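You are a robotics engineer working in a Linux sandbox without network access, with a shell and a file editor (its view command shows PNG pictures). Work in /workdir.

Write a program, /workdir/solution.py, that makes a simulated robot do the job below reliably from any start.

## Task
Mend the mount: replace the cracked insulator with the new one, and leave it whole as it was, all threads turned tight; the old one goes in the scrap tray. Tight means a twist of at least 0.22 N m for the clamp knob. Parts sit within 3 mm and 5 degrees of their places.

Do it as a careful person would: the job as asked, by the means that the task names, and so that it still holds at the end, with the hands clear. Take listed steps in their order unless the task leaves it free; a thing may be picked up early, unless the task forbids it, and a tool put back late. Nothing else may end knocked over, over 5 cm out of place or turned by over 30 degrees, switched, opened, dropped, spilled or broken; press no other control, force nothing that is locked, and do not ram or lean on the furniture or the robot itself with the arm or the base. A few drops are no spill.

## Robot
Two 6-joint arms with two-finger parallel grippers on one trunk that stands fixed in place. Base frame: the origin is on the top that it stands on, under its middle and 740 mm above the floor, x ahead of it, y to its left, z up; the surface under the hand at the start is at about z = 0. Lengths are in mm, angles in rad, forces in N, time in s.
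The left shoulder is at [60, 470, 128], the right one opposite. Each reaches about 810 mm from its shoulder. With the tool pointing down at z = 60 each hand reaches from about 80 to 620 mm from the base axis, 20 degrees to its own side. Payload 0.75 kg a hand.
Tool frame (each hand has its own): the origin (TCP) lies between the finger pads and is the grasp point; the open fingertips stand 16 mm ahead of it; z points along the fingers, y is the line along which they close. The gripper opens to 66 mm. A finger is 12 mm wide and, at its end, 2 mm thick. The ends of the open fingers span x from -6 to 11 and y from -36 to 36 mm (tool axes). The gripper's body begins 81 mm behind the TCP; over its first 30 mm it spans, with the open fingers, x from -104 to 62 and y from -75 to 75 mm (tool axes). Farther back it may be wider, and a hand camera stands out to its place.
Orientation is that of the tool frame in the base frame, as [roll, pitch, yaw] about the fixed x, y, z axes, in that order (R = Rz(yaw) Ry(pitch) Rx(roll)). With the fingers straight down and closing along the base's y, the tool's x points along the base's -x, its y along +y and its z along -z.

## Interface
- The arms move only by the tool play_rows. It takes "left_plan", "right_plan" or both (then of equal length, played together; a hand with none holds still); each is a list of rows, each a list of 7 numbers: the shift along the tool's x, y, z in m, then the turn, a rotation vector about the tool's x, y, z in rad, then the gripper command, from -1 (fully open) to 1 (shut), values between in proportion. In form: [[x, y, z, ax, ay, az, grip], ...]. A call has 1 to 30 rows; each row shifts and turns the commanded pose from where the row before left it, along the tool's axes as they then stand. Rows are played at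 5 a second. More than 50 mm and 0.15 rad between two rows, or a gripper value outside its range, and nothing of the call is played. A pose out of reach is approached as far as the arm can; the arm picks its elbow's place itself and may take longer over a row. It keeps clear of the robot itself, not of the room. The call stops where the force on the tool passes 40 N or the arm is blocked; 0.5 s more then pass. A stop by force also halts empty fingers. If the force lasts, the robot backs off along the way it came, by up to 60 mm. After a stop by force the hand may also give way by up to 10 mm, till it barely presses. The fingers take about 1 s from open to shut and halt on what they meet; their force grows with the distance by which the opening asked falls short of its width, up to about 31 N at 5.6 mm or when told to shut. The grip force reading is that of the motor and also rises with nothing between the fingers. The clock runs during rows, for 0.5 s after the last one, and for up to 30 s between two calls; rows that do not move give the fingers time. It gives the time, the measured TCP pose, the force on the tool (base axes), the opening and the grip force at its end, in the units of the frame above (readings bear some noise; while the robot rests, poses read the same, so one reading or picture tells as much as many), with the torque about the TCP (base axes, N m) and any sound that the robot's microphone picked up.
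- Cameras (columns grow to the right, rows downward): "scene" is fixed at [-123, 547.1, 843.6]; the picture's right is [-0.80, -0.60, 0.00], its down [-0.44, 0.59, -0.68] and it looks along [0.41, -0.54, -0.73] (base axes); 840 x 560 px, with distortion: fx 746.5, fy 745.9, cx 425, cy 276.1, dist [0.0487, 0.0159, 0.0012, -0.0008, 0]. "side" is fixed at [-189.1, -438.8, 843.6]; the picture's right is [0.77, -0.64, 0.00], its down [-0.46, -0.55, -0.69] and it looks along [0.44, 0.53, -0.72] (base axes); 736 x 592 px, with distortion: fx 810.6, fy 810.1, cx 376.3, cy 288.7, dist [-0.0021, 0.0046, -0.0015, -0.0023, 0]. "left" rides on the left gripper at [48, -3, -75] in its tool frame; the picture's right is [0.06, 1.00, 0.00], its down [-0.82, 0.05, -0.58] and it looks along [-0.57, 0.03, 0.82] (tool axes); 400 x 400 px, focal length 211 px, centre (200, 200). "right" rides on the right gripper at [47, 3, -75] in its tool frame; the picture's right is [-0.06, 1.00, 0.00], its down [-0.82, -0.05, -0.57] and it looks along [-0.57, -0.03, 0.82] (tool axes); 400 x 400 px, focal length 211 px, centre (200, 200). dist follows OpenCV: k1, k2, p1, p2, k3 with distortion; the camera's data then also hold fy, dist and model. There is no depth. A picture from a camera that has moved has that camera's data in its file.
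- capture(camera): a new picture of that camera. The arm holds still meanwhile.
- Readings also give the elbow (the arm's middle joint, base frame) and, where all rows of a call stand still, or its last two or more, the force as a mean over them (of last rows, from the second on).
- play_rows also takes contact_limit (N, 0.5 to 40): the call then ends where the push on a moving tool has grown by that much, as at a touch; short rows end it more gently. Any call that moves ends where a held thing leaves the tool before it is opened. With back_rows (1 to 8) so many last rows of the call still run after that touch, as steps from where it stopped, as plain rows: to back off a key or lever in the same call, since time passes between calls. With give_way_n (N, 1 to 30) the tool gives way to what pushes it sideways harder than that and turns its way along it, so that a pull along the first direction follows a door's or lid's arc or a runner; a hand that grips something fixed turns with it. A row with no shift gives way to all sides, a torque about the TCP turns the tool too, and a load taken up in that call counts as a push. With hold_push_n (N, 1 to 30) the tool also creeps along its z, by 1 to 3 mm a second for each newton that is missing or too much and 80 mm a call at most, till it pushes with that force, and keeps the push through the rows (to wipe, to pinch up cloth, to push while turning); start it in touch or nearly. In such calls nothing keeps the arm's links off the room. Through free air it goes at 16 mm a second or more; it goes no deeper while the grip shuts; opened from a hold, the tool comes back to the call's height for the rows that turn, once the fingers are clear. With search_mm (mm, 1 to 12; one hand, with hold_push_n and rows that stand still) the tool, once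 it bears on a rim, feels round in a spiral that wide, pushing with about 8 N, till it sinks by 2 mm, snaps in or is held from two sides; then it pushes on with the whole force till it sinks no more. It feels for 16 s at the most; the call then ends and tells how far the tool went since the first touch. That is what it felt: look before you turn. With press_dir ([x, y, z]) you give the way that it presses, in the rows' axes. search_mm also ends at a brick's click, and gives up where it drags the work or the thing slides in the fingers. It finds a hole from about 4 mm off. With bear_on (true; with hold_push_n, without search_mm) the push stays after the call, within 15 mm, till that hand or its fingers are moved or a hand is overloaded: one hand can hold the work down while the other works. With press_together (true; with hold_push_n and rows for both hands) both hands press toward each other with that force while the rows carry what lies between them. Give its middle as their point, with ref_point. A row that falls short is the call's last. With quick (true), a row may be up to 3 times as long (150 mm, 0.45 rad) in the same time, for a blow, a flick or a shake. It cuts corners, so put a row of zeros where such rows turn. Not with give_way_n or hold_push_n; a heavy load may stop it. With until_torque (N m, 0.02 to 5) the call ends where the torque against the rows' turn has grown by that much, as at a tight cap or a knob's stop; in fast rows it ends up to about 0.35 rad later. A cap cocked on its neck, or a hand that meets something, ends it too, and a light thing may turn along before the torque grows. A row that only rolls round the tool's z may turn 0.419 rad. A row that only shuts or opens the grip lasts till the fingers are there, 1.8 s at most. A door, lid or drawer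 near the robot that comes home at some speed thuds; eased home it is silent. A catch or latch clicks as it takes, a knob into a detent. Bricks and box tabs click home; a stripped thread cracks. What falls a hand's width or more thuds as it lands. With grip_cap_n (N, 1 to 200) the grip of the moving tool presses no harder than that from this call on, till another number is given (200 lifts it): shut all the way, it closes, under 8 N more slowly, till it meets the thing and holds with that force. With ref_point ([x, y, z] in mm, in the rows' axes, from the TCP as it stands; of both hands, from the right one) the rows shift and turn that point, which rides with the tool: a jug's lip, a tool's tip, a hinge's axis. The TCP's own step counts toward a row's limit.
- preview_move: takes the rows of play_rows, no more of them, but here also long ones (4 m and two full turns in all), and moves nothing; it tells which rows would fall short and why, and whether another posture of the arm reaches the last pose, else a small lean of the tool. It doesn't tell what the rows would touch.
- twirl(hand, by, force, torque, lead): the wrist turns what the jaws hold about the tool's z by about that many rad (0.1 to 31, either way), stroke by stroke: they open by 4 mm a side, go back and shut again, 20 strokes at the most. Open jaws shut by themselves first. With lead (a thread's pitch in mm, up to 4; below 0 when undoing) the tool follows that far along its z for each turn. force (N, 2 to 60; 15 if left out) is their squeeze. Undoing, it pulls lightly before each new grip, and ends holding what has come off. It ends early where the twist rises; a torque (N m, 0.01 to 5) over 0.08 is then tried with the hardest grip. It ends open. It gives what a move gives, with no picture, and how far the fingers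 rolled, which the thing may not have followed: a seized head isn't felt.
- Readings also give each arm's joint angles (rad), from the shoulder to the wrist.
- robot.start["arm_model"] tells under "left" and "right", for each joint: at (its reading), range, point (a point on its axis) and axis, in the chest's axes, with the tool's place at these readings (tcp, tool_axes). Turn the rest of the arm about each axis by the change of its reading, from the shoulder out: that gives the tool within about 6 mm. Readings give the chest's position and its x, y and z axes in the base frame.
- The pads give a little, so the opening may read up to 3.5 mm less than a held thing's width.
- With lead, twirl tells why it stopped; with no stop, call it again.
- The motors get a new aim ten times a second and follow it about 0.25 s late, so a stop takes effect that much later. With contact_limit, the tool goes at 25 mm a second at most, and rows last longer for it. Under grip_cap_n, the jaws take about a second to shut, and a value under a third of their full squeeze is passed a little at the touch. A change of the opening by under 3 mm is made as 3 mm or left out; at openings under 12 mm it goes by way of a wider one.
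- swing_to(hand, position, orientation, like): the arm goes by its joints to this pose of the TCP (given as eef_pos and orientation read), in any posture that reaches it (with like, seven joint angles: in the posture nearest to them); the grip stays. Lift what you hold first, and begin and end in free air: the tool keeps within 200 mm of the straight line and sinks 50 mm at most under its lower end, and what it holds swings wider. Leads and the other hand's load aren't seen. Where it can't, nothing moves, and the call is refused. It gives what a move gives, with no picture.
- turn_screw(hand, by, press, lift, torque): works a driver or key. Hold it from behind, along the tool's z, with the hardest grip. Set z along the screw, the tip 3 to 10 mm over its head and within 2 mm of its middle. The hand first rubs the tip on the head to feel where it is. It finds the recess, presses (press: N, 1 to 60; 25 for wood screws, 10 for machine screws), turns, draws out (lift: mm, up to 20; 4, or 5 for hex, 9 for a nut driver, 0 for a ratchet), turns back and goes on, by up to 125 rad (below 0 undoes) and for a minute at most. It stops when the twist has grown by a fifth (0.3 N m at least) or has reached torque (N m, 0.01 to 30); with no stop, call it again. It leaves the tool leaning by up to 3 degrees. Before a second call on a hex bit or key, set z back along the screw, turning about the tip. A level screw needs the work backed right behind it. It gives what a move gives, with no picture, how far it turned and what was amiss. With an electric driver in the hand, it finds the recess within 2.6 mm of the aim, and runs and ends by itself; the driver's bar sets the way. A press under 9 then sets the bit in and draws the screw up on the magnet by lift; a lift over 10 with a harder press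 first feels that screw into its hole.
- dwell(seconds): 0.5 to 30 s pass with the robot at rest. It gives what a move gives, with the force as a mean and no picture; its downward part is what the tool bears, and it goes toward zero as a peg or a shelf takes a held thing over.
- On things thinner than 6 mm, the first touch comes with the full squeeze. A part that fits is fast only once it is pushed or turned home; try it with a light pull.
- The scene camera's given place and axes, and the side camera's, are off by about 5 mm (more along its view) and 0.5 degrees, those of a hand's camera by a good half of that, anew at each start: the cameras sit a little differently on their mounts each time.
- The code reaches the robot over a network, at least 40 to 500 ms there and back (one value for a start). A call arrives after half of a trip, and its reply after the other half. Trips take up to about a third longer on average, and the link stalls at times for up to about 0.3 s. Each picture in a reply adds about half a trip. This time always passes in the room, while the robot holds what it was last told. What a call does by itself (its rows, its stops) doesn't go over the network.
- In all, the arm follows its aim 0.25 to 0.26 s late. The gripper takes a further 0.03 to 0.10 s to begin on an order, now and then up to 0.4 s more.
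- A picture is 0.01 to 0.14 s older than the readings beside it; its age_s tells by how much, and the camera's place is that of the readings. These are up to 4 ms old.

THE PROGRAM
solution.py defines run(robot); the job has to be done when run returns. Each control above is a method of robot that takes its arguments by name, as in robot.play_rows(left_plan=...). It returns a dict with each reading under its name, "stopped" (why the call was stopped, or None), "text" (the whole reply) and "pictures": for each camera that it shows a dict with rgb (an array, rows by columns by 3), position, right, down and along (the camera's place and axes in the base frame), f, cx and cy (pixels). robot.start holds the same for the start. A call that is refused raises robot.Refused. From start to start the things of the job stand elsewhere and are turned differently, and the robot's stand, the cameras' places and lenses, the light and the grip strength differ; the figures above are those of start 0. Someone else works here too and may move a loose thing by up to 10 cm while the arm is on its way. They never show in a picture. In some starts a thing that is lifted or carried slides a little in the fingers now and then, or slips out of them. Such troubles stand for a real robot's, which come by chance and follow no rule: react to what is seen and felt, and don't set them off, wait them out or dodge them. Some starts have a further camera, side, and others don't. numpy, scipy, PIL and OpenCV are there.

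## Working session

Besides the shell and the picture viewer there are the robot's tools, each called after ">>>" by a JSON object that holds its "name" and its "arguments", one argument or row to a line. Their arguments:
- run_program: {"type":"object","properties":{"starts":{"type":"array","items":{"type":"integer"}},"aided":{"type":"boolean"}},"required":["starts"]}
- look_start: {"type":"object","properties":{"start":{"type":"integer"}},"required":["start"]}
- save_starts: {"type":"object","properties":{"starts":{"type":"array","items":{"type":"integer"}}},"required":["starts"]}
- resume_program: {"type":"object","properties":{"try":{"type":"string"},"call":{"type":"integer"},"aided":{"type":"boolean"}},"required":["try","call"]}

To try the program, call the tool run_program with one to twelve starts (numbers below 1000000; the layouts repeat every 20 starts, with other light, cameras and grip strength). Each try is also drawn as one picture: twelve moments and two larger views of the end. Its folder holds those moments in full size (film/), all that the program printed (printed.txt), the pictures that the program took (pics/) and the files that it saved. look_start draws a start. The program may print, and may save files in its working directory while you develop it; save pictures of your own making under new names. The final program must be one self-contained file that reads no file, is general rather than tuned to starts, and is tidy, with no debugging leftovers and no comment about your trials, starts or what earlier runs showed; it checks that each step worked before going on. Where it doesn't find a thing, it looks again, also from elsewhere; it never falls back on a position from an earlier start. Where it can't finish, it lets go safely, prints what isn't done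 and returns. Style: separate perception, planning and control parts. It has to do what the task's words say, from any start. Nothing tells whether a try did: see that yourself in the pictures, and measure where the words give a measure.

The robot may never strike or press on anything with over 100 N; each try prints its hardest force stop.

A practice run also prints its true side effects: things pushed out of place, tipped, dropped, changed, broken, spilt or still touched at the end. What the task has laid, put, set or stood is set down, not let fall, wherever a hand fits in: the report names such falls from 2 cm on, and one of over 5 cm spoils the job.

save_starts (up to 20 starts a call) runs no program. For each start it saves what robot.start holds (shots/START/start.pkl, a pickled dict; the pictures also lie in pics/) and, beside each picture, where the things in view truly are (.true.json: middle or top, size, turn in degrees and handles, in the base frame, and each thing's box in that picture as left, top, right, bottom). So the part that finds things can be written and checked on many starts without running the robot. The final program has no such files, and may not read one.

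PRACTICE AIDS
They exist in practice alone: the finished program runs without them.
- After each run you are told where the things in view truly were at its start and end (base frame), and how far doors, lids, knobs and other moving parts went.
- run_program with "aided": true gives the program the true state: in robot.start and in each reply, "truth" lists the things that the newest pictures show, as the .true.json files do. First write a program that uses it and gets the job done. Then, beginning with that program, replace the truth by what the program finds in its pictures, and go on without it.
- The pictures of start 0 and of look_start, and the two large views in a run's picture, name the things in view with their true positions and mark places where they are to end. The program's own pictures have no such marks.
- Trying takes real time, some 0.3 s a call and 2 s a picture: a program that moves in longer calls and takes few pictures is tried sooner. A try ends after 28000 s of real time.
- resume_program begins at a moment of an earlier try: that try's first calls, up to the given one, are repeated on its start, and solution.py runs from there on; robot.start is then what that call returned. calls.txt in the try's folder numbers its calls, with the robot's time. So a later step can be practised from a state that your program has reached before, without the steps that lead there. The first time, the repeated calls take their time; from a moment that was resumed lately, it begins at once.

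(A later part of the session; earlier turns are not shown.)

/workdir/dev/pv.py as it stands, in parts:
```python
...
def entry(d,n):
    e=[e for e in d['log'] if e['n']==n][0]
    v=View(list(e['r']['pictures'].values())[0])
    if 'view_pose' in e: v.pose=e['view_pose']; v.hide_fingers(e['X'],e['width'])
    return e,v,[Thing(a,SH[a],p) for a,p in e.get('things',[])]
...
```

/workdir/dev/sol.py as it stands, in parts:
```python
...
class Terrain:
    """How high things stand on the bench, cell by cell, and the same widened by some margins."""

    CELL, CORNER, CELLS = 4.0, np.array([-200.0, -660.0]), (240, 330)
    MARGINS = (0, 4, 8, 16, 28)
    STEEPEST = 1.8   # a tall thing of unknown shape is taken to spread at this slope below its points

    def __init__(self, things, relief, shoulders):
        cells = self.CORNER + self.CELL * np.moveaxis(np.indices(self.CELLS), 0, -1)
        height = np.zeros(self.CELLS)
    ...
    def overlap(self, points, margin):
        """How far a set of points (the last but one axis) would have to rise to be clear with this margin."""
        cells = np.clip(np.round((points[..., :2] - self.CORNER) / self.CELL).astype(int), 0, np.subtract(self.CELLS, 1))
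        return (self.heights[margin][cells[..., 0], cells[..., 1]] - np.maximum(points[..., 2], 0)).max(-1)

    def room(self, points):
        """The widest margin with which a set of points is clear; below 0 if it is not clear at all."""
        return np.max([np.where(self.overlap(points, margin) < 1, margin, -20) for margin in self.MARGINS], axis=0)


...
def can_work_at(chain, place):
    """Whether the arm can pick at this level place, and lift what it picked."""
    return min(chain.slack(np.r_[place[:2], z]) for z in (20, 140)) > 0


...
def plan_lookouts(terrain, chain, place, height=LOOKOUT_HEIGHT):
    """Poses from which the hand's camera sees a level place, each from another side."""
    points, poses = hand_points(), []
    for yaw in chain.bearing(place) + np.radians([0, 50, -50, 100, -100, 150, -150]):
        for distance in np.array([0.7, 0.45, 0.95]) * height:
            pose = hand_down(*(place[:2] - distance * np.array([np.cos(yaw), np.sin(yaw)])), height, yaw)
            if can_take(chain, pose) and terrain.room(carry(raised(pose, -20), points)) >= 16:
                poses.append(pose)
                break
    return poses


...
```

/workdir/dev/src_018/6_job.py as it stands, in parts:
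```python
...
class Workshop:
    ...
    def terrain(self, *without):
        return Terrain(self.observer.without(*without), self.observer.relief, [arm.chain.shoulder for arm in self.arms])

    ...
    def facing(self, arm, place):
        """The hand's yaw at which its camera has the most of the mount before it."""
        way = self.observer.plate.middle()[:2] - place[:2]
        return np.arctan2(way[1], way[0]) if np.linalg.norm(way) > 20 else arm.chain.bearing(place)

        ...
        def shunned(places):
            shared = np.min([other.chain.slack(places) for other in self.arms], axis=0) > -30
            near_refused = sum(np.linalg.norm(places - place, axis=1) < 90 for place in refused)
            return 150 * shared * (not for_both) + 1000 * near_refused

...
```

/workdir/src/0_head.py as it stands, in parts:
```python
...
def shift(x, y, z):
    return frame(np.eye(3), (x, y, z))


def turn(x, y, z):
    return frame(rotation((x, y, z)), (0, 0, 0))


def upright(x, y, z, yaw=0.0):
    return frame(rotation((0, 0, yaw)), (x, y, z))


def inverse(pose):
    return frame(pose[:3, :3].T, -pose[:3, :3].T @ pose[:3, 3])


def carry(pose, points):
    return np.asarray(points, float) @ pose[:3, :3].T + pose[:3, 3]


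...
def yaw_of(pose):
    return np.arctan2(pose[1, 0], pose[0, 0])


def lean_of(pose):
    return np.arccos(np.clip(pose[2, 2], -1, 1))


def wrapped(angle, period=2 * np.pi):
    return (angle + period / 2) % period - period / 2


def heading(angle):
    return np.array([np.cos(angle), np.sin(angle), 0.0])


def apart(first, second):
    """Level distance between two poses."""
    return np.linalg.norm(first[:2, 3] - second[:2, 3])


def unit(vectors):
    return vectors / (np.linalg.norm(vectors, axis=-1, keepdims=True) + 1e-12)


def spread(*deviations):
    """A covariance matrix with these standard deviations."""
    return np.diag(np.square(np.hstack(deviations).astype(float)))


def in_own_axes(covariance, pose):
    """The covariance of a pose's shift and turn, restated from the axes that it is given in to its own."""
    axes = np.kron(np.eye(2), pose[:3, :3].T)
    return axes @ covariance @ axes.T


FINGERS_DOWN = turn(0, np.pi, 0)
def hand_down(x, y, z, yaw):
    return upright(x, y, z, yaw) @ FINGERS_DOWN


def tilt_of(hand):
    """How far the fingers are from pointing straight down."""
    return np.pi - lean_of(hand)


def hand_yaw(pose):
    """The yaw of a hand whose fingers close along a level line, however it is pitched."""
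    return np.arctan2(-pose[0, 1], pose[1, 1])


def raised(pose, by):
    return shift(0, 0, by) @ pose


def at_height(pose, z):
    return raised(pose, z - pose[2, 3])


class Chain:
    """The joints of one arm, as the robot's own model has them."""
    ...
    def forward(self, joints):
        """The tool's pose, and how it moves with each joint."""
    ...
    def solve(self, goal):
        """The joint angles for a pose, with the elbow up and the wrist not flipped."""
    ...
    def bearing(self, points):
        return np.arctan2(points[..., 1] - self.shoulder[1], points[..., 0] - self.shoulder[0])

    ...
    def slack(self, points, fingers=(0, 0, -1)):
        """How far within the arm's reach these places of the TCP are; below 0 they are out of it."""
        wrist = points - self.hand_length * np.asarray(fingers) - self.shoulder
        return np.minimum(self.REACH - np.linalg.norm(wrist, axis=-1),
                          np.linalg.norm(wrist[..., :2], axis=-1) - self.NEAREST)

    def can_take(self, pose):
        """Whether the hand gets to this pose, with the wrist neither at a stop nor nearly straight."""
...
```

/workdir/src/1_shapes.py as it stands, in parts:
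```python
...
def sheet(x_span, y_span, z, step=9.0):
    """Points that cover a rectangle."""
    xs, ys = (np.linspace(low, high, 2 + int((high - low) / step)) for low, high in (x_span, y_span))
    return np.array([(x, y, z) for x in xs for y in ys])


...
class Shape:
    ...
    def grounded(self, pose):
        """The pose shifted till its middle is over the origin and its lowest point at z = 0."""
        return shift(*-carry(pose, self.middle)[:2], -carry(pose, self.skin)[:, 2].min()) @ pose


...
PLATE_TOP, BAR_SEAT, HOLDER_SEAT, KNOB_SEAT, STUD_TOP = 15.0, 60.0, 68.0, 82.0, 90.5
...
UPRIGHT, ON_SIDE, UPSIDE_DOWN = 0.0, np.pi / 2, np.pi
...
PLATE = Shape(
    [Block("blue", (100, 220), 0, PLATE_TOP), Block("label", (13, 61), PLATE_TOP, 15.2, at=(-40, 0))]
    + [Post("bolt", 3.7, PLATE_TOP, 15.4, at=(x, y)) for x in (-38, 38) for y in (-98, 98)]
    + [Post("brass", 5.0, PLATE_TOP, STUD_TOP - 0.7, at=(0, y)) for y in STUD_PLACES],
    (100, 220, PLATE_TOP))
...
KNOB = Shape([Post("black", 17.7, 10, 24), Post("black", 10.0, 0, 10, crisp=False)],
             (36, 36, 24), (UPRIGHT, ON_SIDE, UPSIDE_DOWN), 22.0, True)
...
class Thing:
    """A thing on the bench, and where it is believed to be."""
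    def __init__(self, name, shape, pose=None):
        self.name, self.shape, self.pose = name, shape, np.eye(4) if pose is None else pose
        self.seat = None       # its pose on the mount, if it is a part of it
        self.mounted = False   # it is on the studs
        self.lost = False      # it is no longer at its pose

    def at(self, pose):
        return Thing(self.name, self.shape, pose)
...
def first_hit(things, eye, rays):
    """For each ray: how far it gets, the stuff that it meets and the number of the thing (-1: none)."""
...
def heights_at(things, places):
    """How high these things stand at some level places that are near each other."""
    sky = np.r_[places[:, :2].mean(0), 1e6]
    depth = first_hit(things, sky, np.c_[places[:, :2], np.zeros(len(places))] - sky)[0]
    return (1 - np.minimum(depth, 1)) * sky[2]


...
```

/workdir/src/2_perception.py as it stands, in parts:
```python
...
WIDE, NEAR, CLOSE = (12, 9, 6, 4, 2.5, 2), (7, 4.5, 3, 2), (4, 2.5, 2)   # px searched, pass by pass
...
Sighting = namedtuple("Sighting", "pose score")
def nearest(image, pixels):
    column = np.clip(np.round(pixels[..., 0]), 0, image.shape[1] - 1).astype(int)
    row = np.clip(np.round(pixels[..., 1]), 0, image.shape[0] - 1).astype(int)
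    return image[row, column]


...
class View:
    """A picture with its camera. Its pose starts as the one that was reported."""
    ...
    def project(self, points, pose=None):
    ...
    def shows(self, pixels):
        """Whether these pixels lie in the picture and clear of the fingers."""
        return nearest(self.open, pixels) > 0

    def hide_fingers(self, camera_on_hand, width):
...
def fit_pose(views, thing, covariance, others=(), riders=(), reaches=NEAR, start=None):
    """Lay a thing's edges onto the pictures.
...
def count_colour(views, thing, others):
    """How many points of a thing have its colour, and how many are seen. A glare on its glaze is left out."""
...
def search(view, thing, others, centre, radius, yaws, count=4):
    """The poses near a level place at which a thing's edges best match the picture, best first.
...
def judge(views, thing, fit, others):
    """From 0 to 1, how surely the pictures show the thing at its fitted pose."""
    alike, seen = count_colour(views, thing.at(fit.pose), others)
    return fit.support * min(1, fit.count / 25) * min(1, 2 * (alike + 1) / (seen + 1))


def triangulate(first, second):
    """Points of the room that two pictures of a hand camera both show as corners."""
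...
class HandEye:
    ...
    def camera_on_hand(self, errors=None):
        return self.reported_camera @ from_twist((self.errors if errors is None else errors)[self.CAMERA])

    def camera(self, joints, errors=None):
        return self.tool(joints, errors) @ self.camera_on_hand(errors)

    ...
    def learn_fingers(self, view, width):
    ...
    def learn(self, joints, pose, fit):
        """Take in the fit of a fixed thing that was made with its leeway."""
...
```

```bash
cd /workdir && cat > src/3_observer.py <<'E'
SURE, CERTAIN = 0.55, 0.85   # scores from which a thing counts as seen, and as seen beyond doubt
BENCH_MIDDLE, BENCH_RADIUS = np.array([180.0, 0.0]), 450.0
FLAT, PROPPED, ANYHOW = (0.7, 0.008), (2.0, 0.03), (12.0, 0.2)   # how unsure a thing's height and lean are


def spins_freely(thing):
    return thing.shape.is_round and abs(thing.pose[2, 2]) > 0.96


def loose_spread(thing, level, height, lean):
    """How far a loose thing may be from its believed pose."""
    yaw = 0.001 if spins_freely(thing) else 2 * level / thing.shape.size[1]
    return in_own_axes(spread([level, level, height], [lean, lean, yaw]), thing.pose)


def all_yaws(thing):
    return [0.0] if spins_freely(thing) else np.arange(-12, 12) * np.pi / (12 if thing.shape.is_round else 24)


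class Observer:
    """What is known of the bench, kept up to date from pictures. The mount's plate anchors all poses."""

    def __init__(self, robot):
        self.robot = robot
        self.plate = None
        self.things = []
        self.relief = np.zeros((0, 3))   # points on tall things of unknown shape

    def without(self, *things):
        return [thing for thing in self.things if thing not in things and not thing.lost]

    # ---- taking pictures

    def fixed_views(self):
        """New pictures of the fixed cameras, shifted to agree with the mount where they show it."""
        views = [View(self.robot.capture(camera=name)["pictures"][name])
                 for name in ("scene", "side") if name in self.robot.start["pictures"]]
        for view in views if self.plate else []:
            fit = fit_pose([view], self.plate, spread([9, 9, 0.5], [0.002, 0.002, 0.01]),
                           riders=self.without(self.plate), reaches=WIDE)
            if fit.support > 0.4:
                view.pose = self.plate.pose @ inverse(fit.pose) @ view.pose
        return views

    def look(self, arm):
        """A picture of the hand's camera. It corrects where the hand is, and where its load is."""
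        view = View(self.robot.capture(camera=arm.side)["pictures"][arm.side])
        eye = arm.hand_eye
        arm.joints = arm.chain.solve(view.pose @ inverse(eye.reported_camera))
        if not eye.knows_fingers and arm.load is None and arm.width > 60:
            eye.learn_fingers(view, arm.width)
        view.hide_fingers(eye.camera_on_hand(), arm.width)
        view.pose = eye.camera(arm.joints)
        view.shows_mount = self.plate is not None and self._take_bearings(arm, view)
        view.shows_load = arm.load is not None and self._measure_load(arm, view)
        return view

    def _take_bearings(self, arm, view):
        eye, plate = arm.hand_eye, self.plate
        held = [arm.load.at(arm.pose @ arm.grasp)] if arm.load else []
        riders = self.without(plate, arm.load)
        leeway = eye.leeway(arm.joints, plate.pose)
        doubt = np.sqrt(np.trace(leeway[:3, :3])) * view.focal[0] / np.linalg.norm(plate.middle() - view.eye)
        starts = [None]
        if doubt > 6 and not eye.knows_mount:
            yaws = yaw_of(plate.pose) + np.radians(np.arange(-9, 10, 3))
            starts += search(view, plate.at(np.eye(4)), held, plate.pose[:2, 3], 60, yaws)
        fits = [fit_pose([view], plate, leeway, held, riders, WIDE if doubt > 2 else NEAR, start) for start in starts]
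        fit = max(fits, key=lambda fit: fit.count * fit.support)
        if fit.support < 0.6 or fit.count < (25 if eye.knows_mount else 55):
            return False
        eye.learn(arm.joints, plate.pose, fit)
        view.pose = eye.camera(arm.joints)
        return True

    def _measure_load(self, arm, view):
        load, others = arm.load, self.without(arm.load)
        load.pose = arm.pose @ arm.grasp
        for slide, pitch, reaches, enough in ((1.0, 0.015, CLOSE, 0.8), (4.0, 0.06, WIDE, SURE), (8.0, 0.2, WIDE, 0.7)):
            leeway = in_own_axes(spread([slide, 0.7, slide], [0.012, pitch, 0.001 if load.shape.is_round else 0.02]),
                                 arm.grasp)
            fit = fit_pose([view], load, leeway, others, reaches=reaches)
            if fit.support > enough:
                arm.grasp, load.pose = inverse(arm.pose) @ fit.pose, fit.pose
                return True
        return False

    # ---- what gravity tells

    def gap_under(self, thing, pose):
        """How far a thing at this pose would fall; below 0 if it would be sunk into something."""
        points = carry(pose, thing.shape.skin)
        gaps = np.sort(points[:, 2] - heights_at(self.without(thing), points))
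        grazing = np.sum(gaps[:len(gaps) // 10] < -6)
        return gaps[grazing]

    def rested(self, thing, pose):
        """The pose made square if it nearly is, and lowered onto what is just under it."""
        shape, lean = thing.shape, lean_of(pose)
        rest = min(shape.rests, key=lambda rest: abs(rest - lean))
        square = abs(rest - lean) < (0.2 if shape.is_round else 0.045)
        if square or shape.is_round:
            yaw = yaw_of(pose) if square and rest != ON_SIDE else np.arctan2(pose[0, 2], -pose[1, 2])
            turned = upright(*carry(pose, shape.middle), yaw) @ turn(rest if square else lean, 0, 0)
            pose = turned @ shift(*-shape.middle)
        gap = self.gap_under(thing, pose)
        return raised(pose, -gap) if abs(gap) < 5 else pose

    # ---- checking on things

    def confirm(self, view, thing, level=6.0):
        """Whether the picture shows a loose thing about where it is believed to be. If so, its pose is corrected."""
        others, resting = self.without(thing), thing.at(self.rested(thing, thing.pose))
        square = abs(resting.pose[2, :3]).max() > 0.9999
        leeway = loose_spread(resting, level, *(FLAT if square else PROPPED))
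        fit = fit_pose([view], resting, leeway, others, reaches=WIDE if level > 3 else NEAR)
        if judge([view], thing, fit, others) < SURE:
            return False
        thing.pose = fit.pose
        return True

    def on_studs(self, view, part):
        """Whether the picture shows a part at its seat, and a knob at any height. If so, its pose is noted."""
        others = self.without(part)
        rise = (STUD_TOP - KNOB_SEAT) / 2 if part.shape is KNOB else 0.0
        leeway = spread([0.8, 0.8, 1 + rise], [0.008] * 3)
        fit = fit_pose([view], part.at(raised(part.seat, rise)), leeway, others)
        height = fit.pose[2, 3] - part.seat[2, 3]
        if judge([view], part, fit, others) < SURE or apart(fit.pose, part.seat) > 3 or abs(height - rise) > rise + 3:
            return False
        part.pose = raised(part.seat, np.clip(height, 0, 2 * rise))
        part.mounted, part.lost = True, False
        return True

    def looks_bare(self, view, thing, pose):
        """Whether the bench is bare where the thing is to rest, as far as the picture shows it."""
        level = upright(*pose[:2, 3], 0, yaw_of(pose))
        extent = carry(inverse(level) @ pose, thing.shape.skin)[:, :2]
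        points = carry(level, sheet(*np.c_[extent.min(0) - 8, extent.max(0) + 8], 0, 7))
        pixels = view.project(points)
        seen = view.shows(pixels) & (first_hit(self.without(), view.eye, points - view.eye)[2] < 0)
        tints = nearest(view.tint, pixels)
        strange = (np.linalg.norm(tints[:, :2], axis=1) > 0.12) | (tints[:, 2] < -0.17)
        return (strange & seen).sum() <= 3 + 0.1 * seen.sum()

    def tell_cracked(self, views, insulators):
        """The one of two insulators that is burnt black and not red, or None if the pictures leave a doubt."""
        red, seen = np.transpose([count_colour(views, old, self.without(old)) for old in insulators])
        shares = red / np.maximum(seen, 1)
        return insulators[shares.argmin()] if seen.min() >= 60 and np.ptp(shares) > 0.35 else None

    # ---- searching

    def _recognise(self, views, thing, centre, radius, tumbled, shunned=()):
        """The likeliest pose of a loose thing near a level place. The first picture suggests poses, all judge them."""
        shape, others, best = thing.shape, self.without(thing), Sighting(None, 0.0)
        places = [(0, centre, radius)]
        if tumbled and np.linalg.norm(self.plate.middle()[:2] - centre) < radius + 120:
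            near = (centre, radius) if radius < 120 else (self.plate.middle()[:2], 120)
            places += [(level, *near) for level in (PLATE_TOP, 40, HOLDER_SEAT, STUD_TOP)]
        for level, centre, radius in places:
            for rest in shape.rests if tumbled else [UPRIGHT]:
                resting = thing.at(raised(shape.grounded(turn(rest, 0, 0)), level))
                for pose in search(views[0], resting, others, centre, radius, all_yaws(resting)):
                    trial = thing.at(pose)
                    if any(np.linalg.norm(trial.middle()[:2] - place) < 30 for place in shunned):
                        continue
                    leeway = loose_spread(trial, 6.0, *(ANYHOW if tumbled else FLAT))
                    fit = fit_pose(views[:1], trial, leeway, others, reaches=WIDE if tumbled else NEAR)
                    if len(views) > 1:
                        fit = fit_pose(views, trial, leeway, others, reaches=WIDE, start=fit.pose)
                    afloat = max(0.0, abs(self.gap_under(thing, fit.pose)) - 3)
                    score = judge(views, thing, fit, others) - min(0.3, 0.03 * afloat)
                    best = max(best, Sighting(fit.pose, score), key=lambda sighting: sighting.score)
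            if best.score > CERTAIN:
                break
        return best

    def spot(self, views, thing, centre=BENCH_MIDDLE, radius=BENCH_RADIUS, tumbled=False, shunned=()):
        """Whether one of the pictures shows a thing within the radius. If so, its pose is noted."""
        sightings = [self._recognise([view], thing, centre, radius, tumbled, shunned) for view in views]
        return self._note(thing, max(sightings, key=lambda sighting: sighting.score))

    def examine(self, views, thing):
        """Whether pictures from several sides agree on how a thing lies near its pose. If so, that is noted."""
        sightings = [self._recognise(order, thing, thing.middle()[:2], 50, True) for order in (views, views[::-1])]
        return self._note(thing, max(sightings, key=lambda sighting: sighting.score))

    def _note(self, thing, sighting):
        if sighting.score < SURE:
            return False
        pose = self.rested(thing, sighting.pose)
        if lean_of(pose) < 1 and pose[:3, 0] @ thing.pose[:3, 0] < 0:
            pose = pose @ turn(0, 0, np.pi)
        thing.pose, thing.lost, thing.mounted = pose, False, False
        if thing not in self.things:
            self.things.append(thing)
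        return True

    def spot_mount(self, views, parts):
        """Look for the mount, which has these parts at these seats, and note it and them."""
        plate, best = Thing("mount", PLATE), Sighting(None, 0.0)
        leeway = spread([6, 6, 0.3], [0.001, 0.001, 0.08])
        for view in views:
            for pose in search(view, plate, [], BENCH_MIDDLE, 300, all_yaws(plate)):
                riders = [part.at(pose @ seat) for part, seat in parts.items()]
                fit = fit_pose([view], plate.at(pose), leeway, riders=riders)
                riders = [part.at(fit.pose @ seat) for part, seat in parts.items()]
                best = max(best, Sighting(fit.pose, judge([view], plate, fit, riders)), key=lambda s: s.score)
            if best.score > 0.7:
                break
        if best.score < 0.45:
            return False
        plate.pose = upright(*best.pose[:2, 3], 0, yaw_of(best.pose))
        for part, seat in parts.items():
            part.pose = part.seat = plate.pose @ seat
            part.mounted = True
        self.plate, self.things = plate, [plate, *parts]
        return True

    def add_relief(self, first, second):
        points = triangulate(first, second)
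        on_mount = (abs(carry(inverse(self.plate.pose), points)) < (65, 125, 135)).all(1)
        self.relief = np.vstack([self.relief, points[(points[:, 2] > 65) & (points[:, 2] < 300) & ~on_mount]])


E
cat > src/4_planning.py <<'E'
# =============================================================================
# Planning
# =============================================================================

OPEN = 66.0
LOOKOUT_HEIGHT = 250.0
MOST_TILT = np.radians(50)   # of the hand near the bench

Grip = namedtuple("Grip", "grasp opening")


def hand_points(width=OPEN):
    """Points of the hand's underside in the tool frame: fingers from the tips up, camera, rail and the box behind."""
    half = width / 2
    finger = np.vstack([sheet((-6, 11), (half, half + 3), 16), sheet((-8, 12), (half, half + 6), 8),
                        sheet((-10, 13), (half, half + 10), 0), sheet((-14, 15), (half, half + 17), -16),
                        sheet((-24, 24), (half, half + 30), -44)])
    return np.vstack([finger, finger * (1, -1, 1), sheet((30, 66), (-15, 15), -62, 15),
                      sheet((-36, 36), (-75, 75), -68, 18), sheet((-106, -40), (-28, 28), -92, 18)])


def usual_grasp(shape):
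    """The pose of a standing thing in the tool frame when it is held from above by its middle."""
    return inverse(hand_down(0, 0, shape.grip_z, np.pi / 2))


def width_held(shape, grasp):
    return shape.size[2 if abs(grasp[1, 2]) > 0.7 else 0]


def same_looking_turns(shape):
    return np.arange(0, 2 * np.pi, np.pi / 12 if shape.is_round else np.pi)


def stands(thing):
    return lean_of(thing.pose) < 0.6


class Terrain:
    """How high things stand on the bench, cell by cell, and the same widened by some margins."""

    CELL, CORNER, CELLS = 2.0, np.array([-200.0, -660.0]), (480, 660)
    PLACES = CORNER + CELL * np.moveaxis(np.indices(CELLS), 0, -1)
    MARGINS = (0, 2, 4, 8, 16, 28)
    STEEPEST = 1.8   # a tall thing of unknown shape is taken to spread at this slope below its points
    # The robot's foot and its mast, which leans back, as discs: centre, radius, top.
    TRUNK = [((0, 0), 52, 60), ((0, 0), 42, 110)] + [((30 - 0.3 * z, 0), 24, z) for z in range(130, 520, 25)]

    def __init__(self, ground, things):
        height = ground.copy()
        for thing in things:
            near = (abs(self.PLACES - thing.middle()[:2]) < 0.7 * thing.shape.size.max() + 8).all(-1)
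            height[near] = np.maximum(height[near], heights_at([thing], self.PLACES[near]))
        self.heights = {0: height}
        for last, margin in zip(self.MARGINS, self.MARGINS[1:]):
            disc = cv2.getStructuringElement(cv2.MORPH_ELLIPSE, (1 + 2 * int((margin - last) / self.CELL),) * 2)
            self.heights[margin] = cv2.dilate(self.heights[last], disc)

    @classmethod
    def ground(cls, relief, shoulders):
        """The heights of what never moves: the robot's own parts and the tall things."""
        height = np.zeros(cls.CELLS, np.float32)
        xs, ys = np.moveaxis(cls.PLACES, -1, 0)
        for x, y, z in np.unique(np.round(relief / 15), axis=0) * 15:
            np.maximum(height, z - cls.STEEPEST * np.hypot(xs - x, ys - y), out=height)
        for (x, y), radius, top in cls.TRUNK + [(place[:2], 115, 130) for place in shoulders]:
            np.maximum(height, top * (np.hypot(xs - x, ys - y) < radius), out=height)
        return height

    def overlap(self, points, margin):
        """How far a set of points (the last but one axis) would have to rise to be clear with this margin."""
        cells = np.clip(np.round((points[..., :2] - self.CORNER) / self.CELL).astype(int), 0, np.subtract(self.CELLS, 1))
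        return (self.heights[margin][cells[..., 0], cells[..., 1]] - points[..., 2]).max(-1)

    def room(self, points):
        """The widest margin with which a set of points is clear; below 0 if it is not clear at all."""
        return np.max([np.where(self.overlap(points, margin) < 1, margin, -20) for margin in self.MARGINS], axis=0)


def can_work_at(chain, place):
    """Whether the arm can pick at this level place, and lift what it picked."""
    return min(chain.slack(np.r_[place[:2], z]) for z in (20, 140)) > 0


# ---- holding things

def grasps_for(thing):
    """The ways to hold a thing as it lies, each with its merit. The best let it be put down more upright."""
    shape = thing.shape
    spins = [turn(0, 0, angle) for angle in same_looking_turns(shape)]
    if stands(thing):
        return [(usual_grasp(shape) @ spin, 0) for spin in spins]
    back = max(4.0, (21 - shape.middle[2]) * np.sqrt(2))
    approaches = [(slant, side) for slant in np.radians([45, 90, 135, 180]) for side in (np.pi / 2, -np.pi / 2)]
    approaches += [(ON_SIDE, 0), (ON_SIDE, np.pi)] * shape.is_round
    grasps = []
    for slant, side in approaches:
        for spin in spins:
            held = spin @ shift(*shape.middle) @ turn(slant, 0, 0) @ hand_down(0, 0, back, side)
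            hand, righting = thing.pose @ held, slant < lean_of(thing.pose) - 0.1 and not np.isclose(slant % ON_SIDE, 0)
            camera_above = hand[2, 0] > -0.3
            if abs(hand[2, 1]) < 0.2 and camera_above and tilt_of(hand) < (MOST_TILT if righting else 0.75):
                grasps.append((inverse(held), 20 * righting))
    return grasps


def plan_grip(terrain, chain, thing, facing, righting_only=False):
    """How to take a thing so that the fingers have the most room, or None if they have none.

    Among equals, the hand keeps the side by which it held the thing before, and then has its yaw nearest to facing.
    """
    best = (-np.inf, None)
    for grasp, merit in grasps_for(thing):
        hand, width = thing.pose @ inverse(grasp), width_held(thing.shape, grasp)
        if (righting_only and not merit) or not all(chain.can_take(raised(hand, by)) for by in (0, 60)):
            continue
        merit += 7 * (thing.last_grasp is not None and grasp[:3, 0] @ thing.last_grasp[:3, 0] > 0)
        for opening in (OPEN, width + 14, width + 6):
            room = min(terrain.room(carry(hand, hand_points(opening))), (opening - width) / 2 - 1)
            if room >= 0:
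                score = min(room, 6) * 3 + room + merit - 2 * abs(wrapped(hand_yaw(hand) - facing))
                best = max(best, (score, Grip(grasp, opening)), key=lambda entry: entry[0])
    return best[1]


def plan_shove(terrain, chain, thing):
    """The poses between which the shut fingers push a wedged thing to where it can be taken, or None."""
    skin, middle = thing.skin(), thing.middle()
    for distance in range(30, 151, 15):
        for yaw in yaw_of(thing.pose) + same_looking_turns(thing.shape):
            way = heading(yaw + np.pi / 2)
            behind = skin[(skin - middle) @ way < ((skin - middle) @ way).min() + 8]
            place = middle + way * (((behind - middle) @ way).min() - 18)
            start = hand_down(*place[:2], max(0, behind[:, 2].min()) + 18, yaw)
            start = min(start, start @ turn(0, 0, np.pi), key=lambda hand: abs(chain.spin(place, hand_yaw(hand))))
            end = shift(*way * (distance + 12)) @ start
            steps = np.linspace(0, distance, 12)[:, None, None] * way
            blocked = max(terrain.overlap(carry(start, hand_points(0)) + steps, 2).max(),
                          terrain.overlap(skin + steps, 0).max() - max(0, terrain.overlap(skin, 0)) - 3)
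            freed = shift(*(middle + distance * way)[:2], 0) @ thing.shape.grounded(
                upright(0, 0, 0, yaw_of(thing.pose)) if stands(thing) else thing.pose)
            if (blocked < 1 and chain.can_take(start) and chain.can_take(end)
                    and terrain.room(carry(freed, thing.shape.skin)) >= 0
                    and plan_grip(terrain, chain, thing.at(freed), yaw)):
                return start, end
    return None


def plan_turn(terrain, chain, shape, pose, grasp, facing):
    """Of the poses at which a held thing looks the same, the one that leaves the hand the most room.

    Among equals, a long thing is not turned, and the hand's yaw is nearest to facing. Gives the hand's pose or None.
    """
    points, best = hand_points(), (-np.inf, None)
    for angle in same_looking_turns(shape):
        hand = pose @ turn(0, 0, angle) @ inverse(grasp)
        if chain.can_take(hand):
            merit = 7 * (angle == 0 and not shape.is_round) - 2 * abs(wrapped(hand_yaw(hand) - facing))
            best = max(best, (min(terrain.room(carry(hand, points)), 16) + merit, hand), key=lambda entry: entry[0])
    return best[1]


def plan_rest(shape, grasp):
    """The most upright way in which a held thing can be put down, as its pose over the origin."""
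    held = FINGERS_DOWN @ grasp
    rest = next((rest for rest in shape.rests if abs(lean_of(held) - rest) < MOST_TILT), UPRIGHT)
    return shape.grounded(turn(*unit(np.cross(held[:3, 2], (0, 0, 1))) * (lean_of(held) - rest)) @ held)


def plan_spot(terrain, chains, thing, grasp, shunned):
    """A free place for a held thing at which all these arms can take it, as its pose there, or None.

    Shunned tells for level places what it costs to take them.
    """
    rest = plan_rest(thing.shape, grasp)
    places = np.mgrid[50:430:12.0, -380:381:12.0, 0:1].reshape(3, -1).T
    for chain in chains:
        places = places[(chain.slack(places + (0, 0, 20)) > 0) & (chain.slack(places + (0, 0, 140)) > 0)]
    cost = np.linalg.norm(places[:, :2] - thing.middle()[:2], axis=1) + shunned(places)
    points = np.vstack([carry(rest @ inverse(grasp), hand_points()), carry(rest, thing.shape.skin[::2])])
    points[:, 2] = np.maximum(points[:, 2], 0)
    yaws = np.arange(-np.pi, np.pi, np.pi / 6)
    totals = []
    for yaw in yaws:
        room = terrain.room(carry(turn(0, 0, yaw), points) + places[:, None])
        spin = np.max([abs(chain.spin(places, yaw + hand_yaw(rest @ inverse(grasp)))) for chain in chains], axis=0)
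        totals.append(np.where((room >= 4) & (spin < Chain.MOST_SPIN - 0.2), cost + 12 * (28 - room) + 10 * spin, np.inf))
    for turned, at in zip(*np.unravel_index(np.argsort(totals, axis=None)[:1500], np.shape(totals))):
        put = thing.at(upright(*places[at], yaws[turned]) @ rest)
        if (totals[turned][at] < np.inf
                and all(chains[0].can_take(raised(put.pose, by) @ inverse(grasp)) for by in (0, 70))
                and (stands(put) or plan_grip(terrain, chains[0], put, 0, righting_only=True))):
            return put.pose
    return None


# ---- getting about

def lifted_clear(terrain, chain, stops, points, ceiling):
    """The poses, raised as far as it takes to swing these points through them clear of everything, or None."""
    lowest = height = min(stop[2, 3] for stop in stops)
    while height <= ceiling:
        route = [at_height(stop, max(stop[2, 3], height)) for stop in stops]
        if height > lowest and min(chain.slack(stop[:3, 3], stop[:3, 2]) for stop in route) < -8:
            break
        joints = [chain.solve(stop) for stop in route]
        path = [chain.forward(angles)[0] for leg in zip(joints, joints[1:]) for angles in np.linspace(*leg, 30)]
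        short = 14 + terrain.overlap(np.vstack([carry(pose, points) for pose in path]), 8)
        if short <= 0:
            return route
        height += np.clip(short, 6, 40)
    return None


def plan_route(terrain, chain, start, goal, points):
    """Poses that the hand swings through, from right above the start to right above the goal, or None.

    The way is direct if it can be low, else it goes round by one more pose.
    """
    ends = np.array([start[:3, 3], goal[:3, 3]])
    spins = chain.spin(ends, np.array([hand_yaw(start), hand_yaw(goal)]))
    places = np.vstack([ends, ends.mean(0) + sheet((-120, 120), (-120, 120), 0, 65)])
    places = places[chain.slack(places) > 0]
    places = places[np.linalg.norm(places[:, None] - ends, axis=-1).sum(1).argsort()]
    ways = [[start, goal]] + [[start, hand_down(*place, chain.bearing(place) + spin), goal]
                              for place in places for spin in (*spins, spins.mean())]
    for ceiling in (max(190, *ends[:, 2]) + 20, 330):
        for stops in ways:
            route = lifted_clear(terrain, chain, stops, points, ceiling)
            if route:
                return route
    return None


def plan_stroke(terrain, chain, place):
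    """The least and the greatest yaw between which the hand can roll freely at a knob, or None."""
    yaws = chain.bearing(place) + np.arange(-2.7, 2.71, 0.15)
    points = np.array([carry(hand_down(*place, yaw), hand_points(54)) for yaw in yaws])
    runs, count = ndimage.label(terrain.overlap(points, 16) <= 0)
    if not count:
        return None
    free = yaws[runs == 1 + np.bincount(runs)[1:].argmax()]
    return free[0], free[-1]


def plan_lookouts(terrain, chain, place, height=LOOKOUT_HEIGHT):
    """Poses from which the hand's camera sees a level place, each from another side."""
    points, poses = hand_points(), []
    for yaw in chain.bearing(place) + np.radians([0, 100, -100, 50, -50, 150, -150]):
        for distance in np.array([0.7, 0.45, 0.95, 0.2]) * height:
            pose = hand_down(*(place - distance * heading(yaw))[:2], height, yaw)
            if chain.can_take(pose) and terrain.room(carry(raised(pose, -20), points)) >= 16:
                poses.append(pose)
                break
    return poses


E
python - <<'E'
p='/workdir/src/1_shapes.py'
s=open(p).read()
s=s.replace('''        self.seat = None       # its pose on the mount, if it is a part of it
        self.mounted = False   # it is on the studs
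        self.lost = False      # it is no longer at its pose
''','''        self.seat = None         # its pose on the mount, if it is a part of it
        self.mounted = False     # it is on the studs
        self.lost = False        # it is no longer at its pose
        self.last_grasp = None   # how a long part was held when it came off
''')
open(p,'w').write(s)
E
```

```text
(no output)
```

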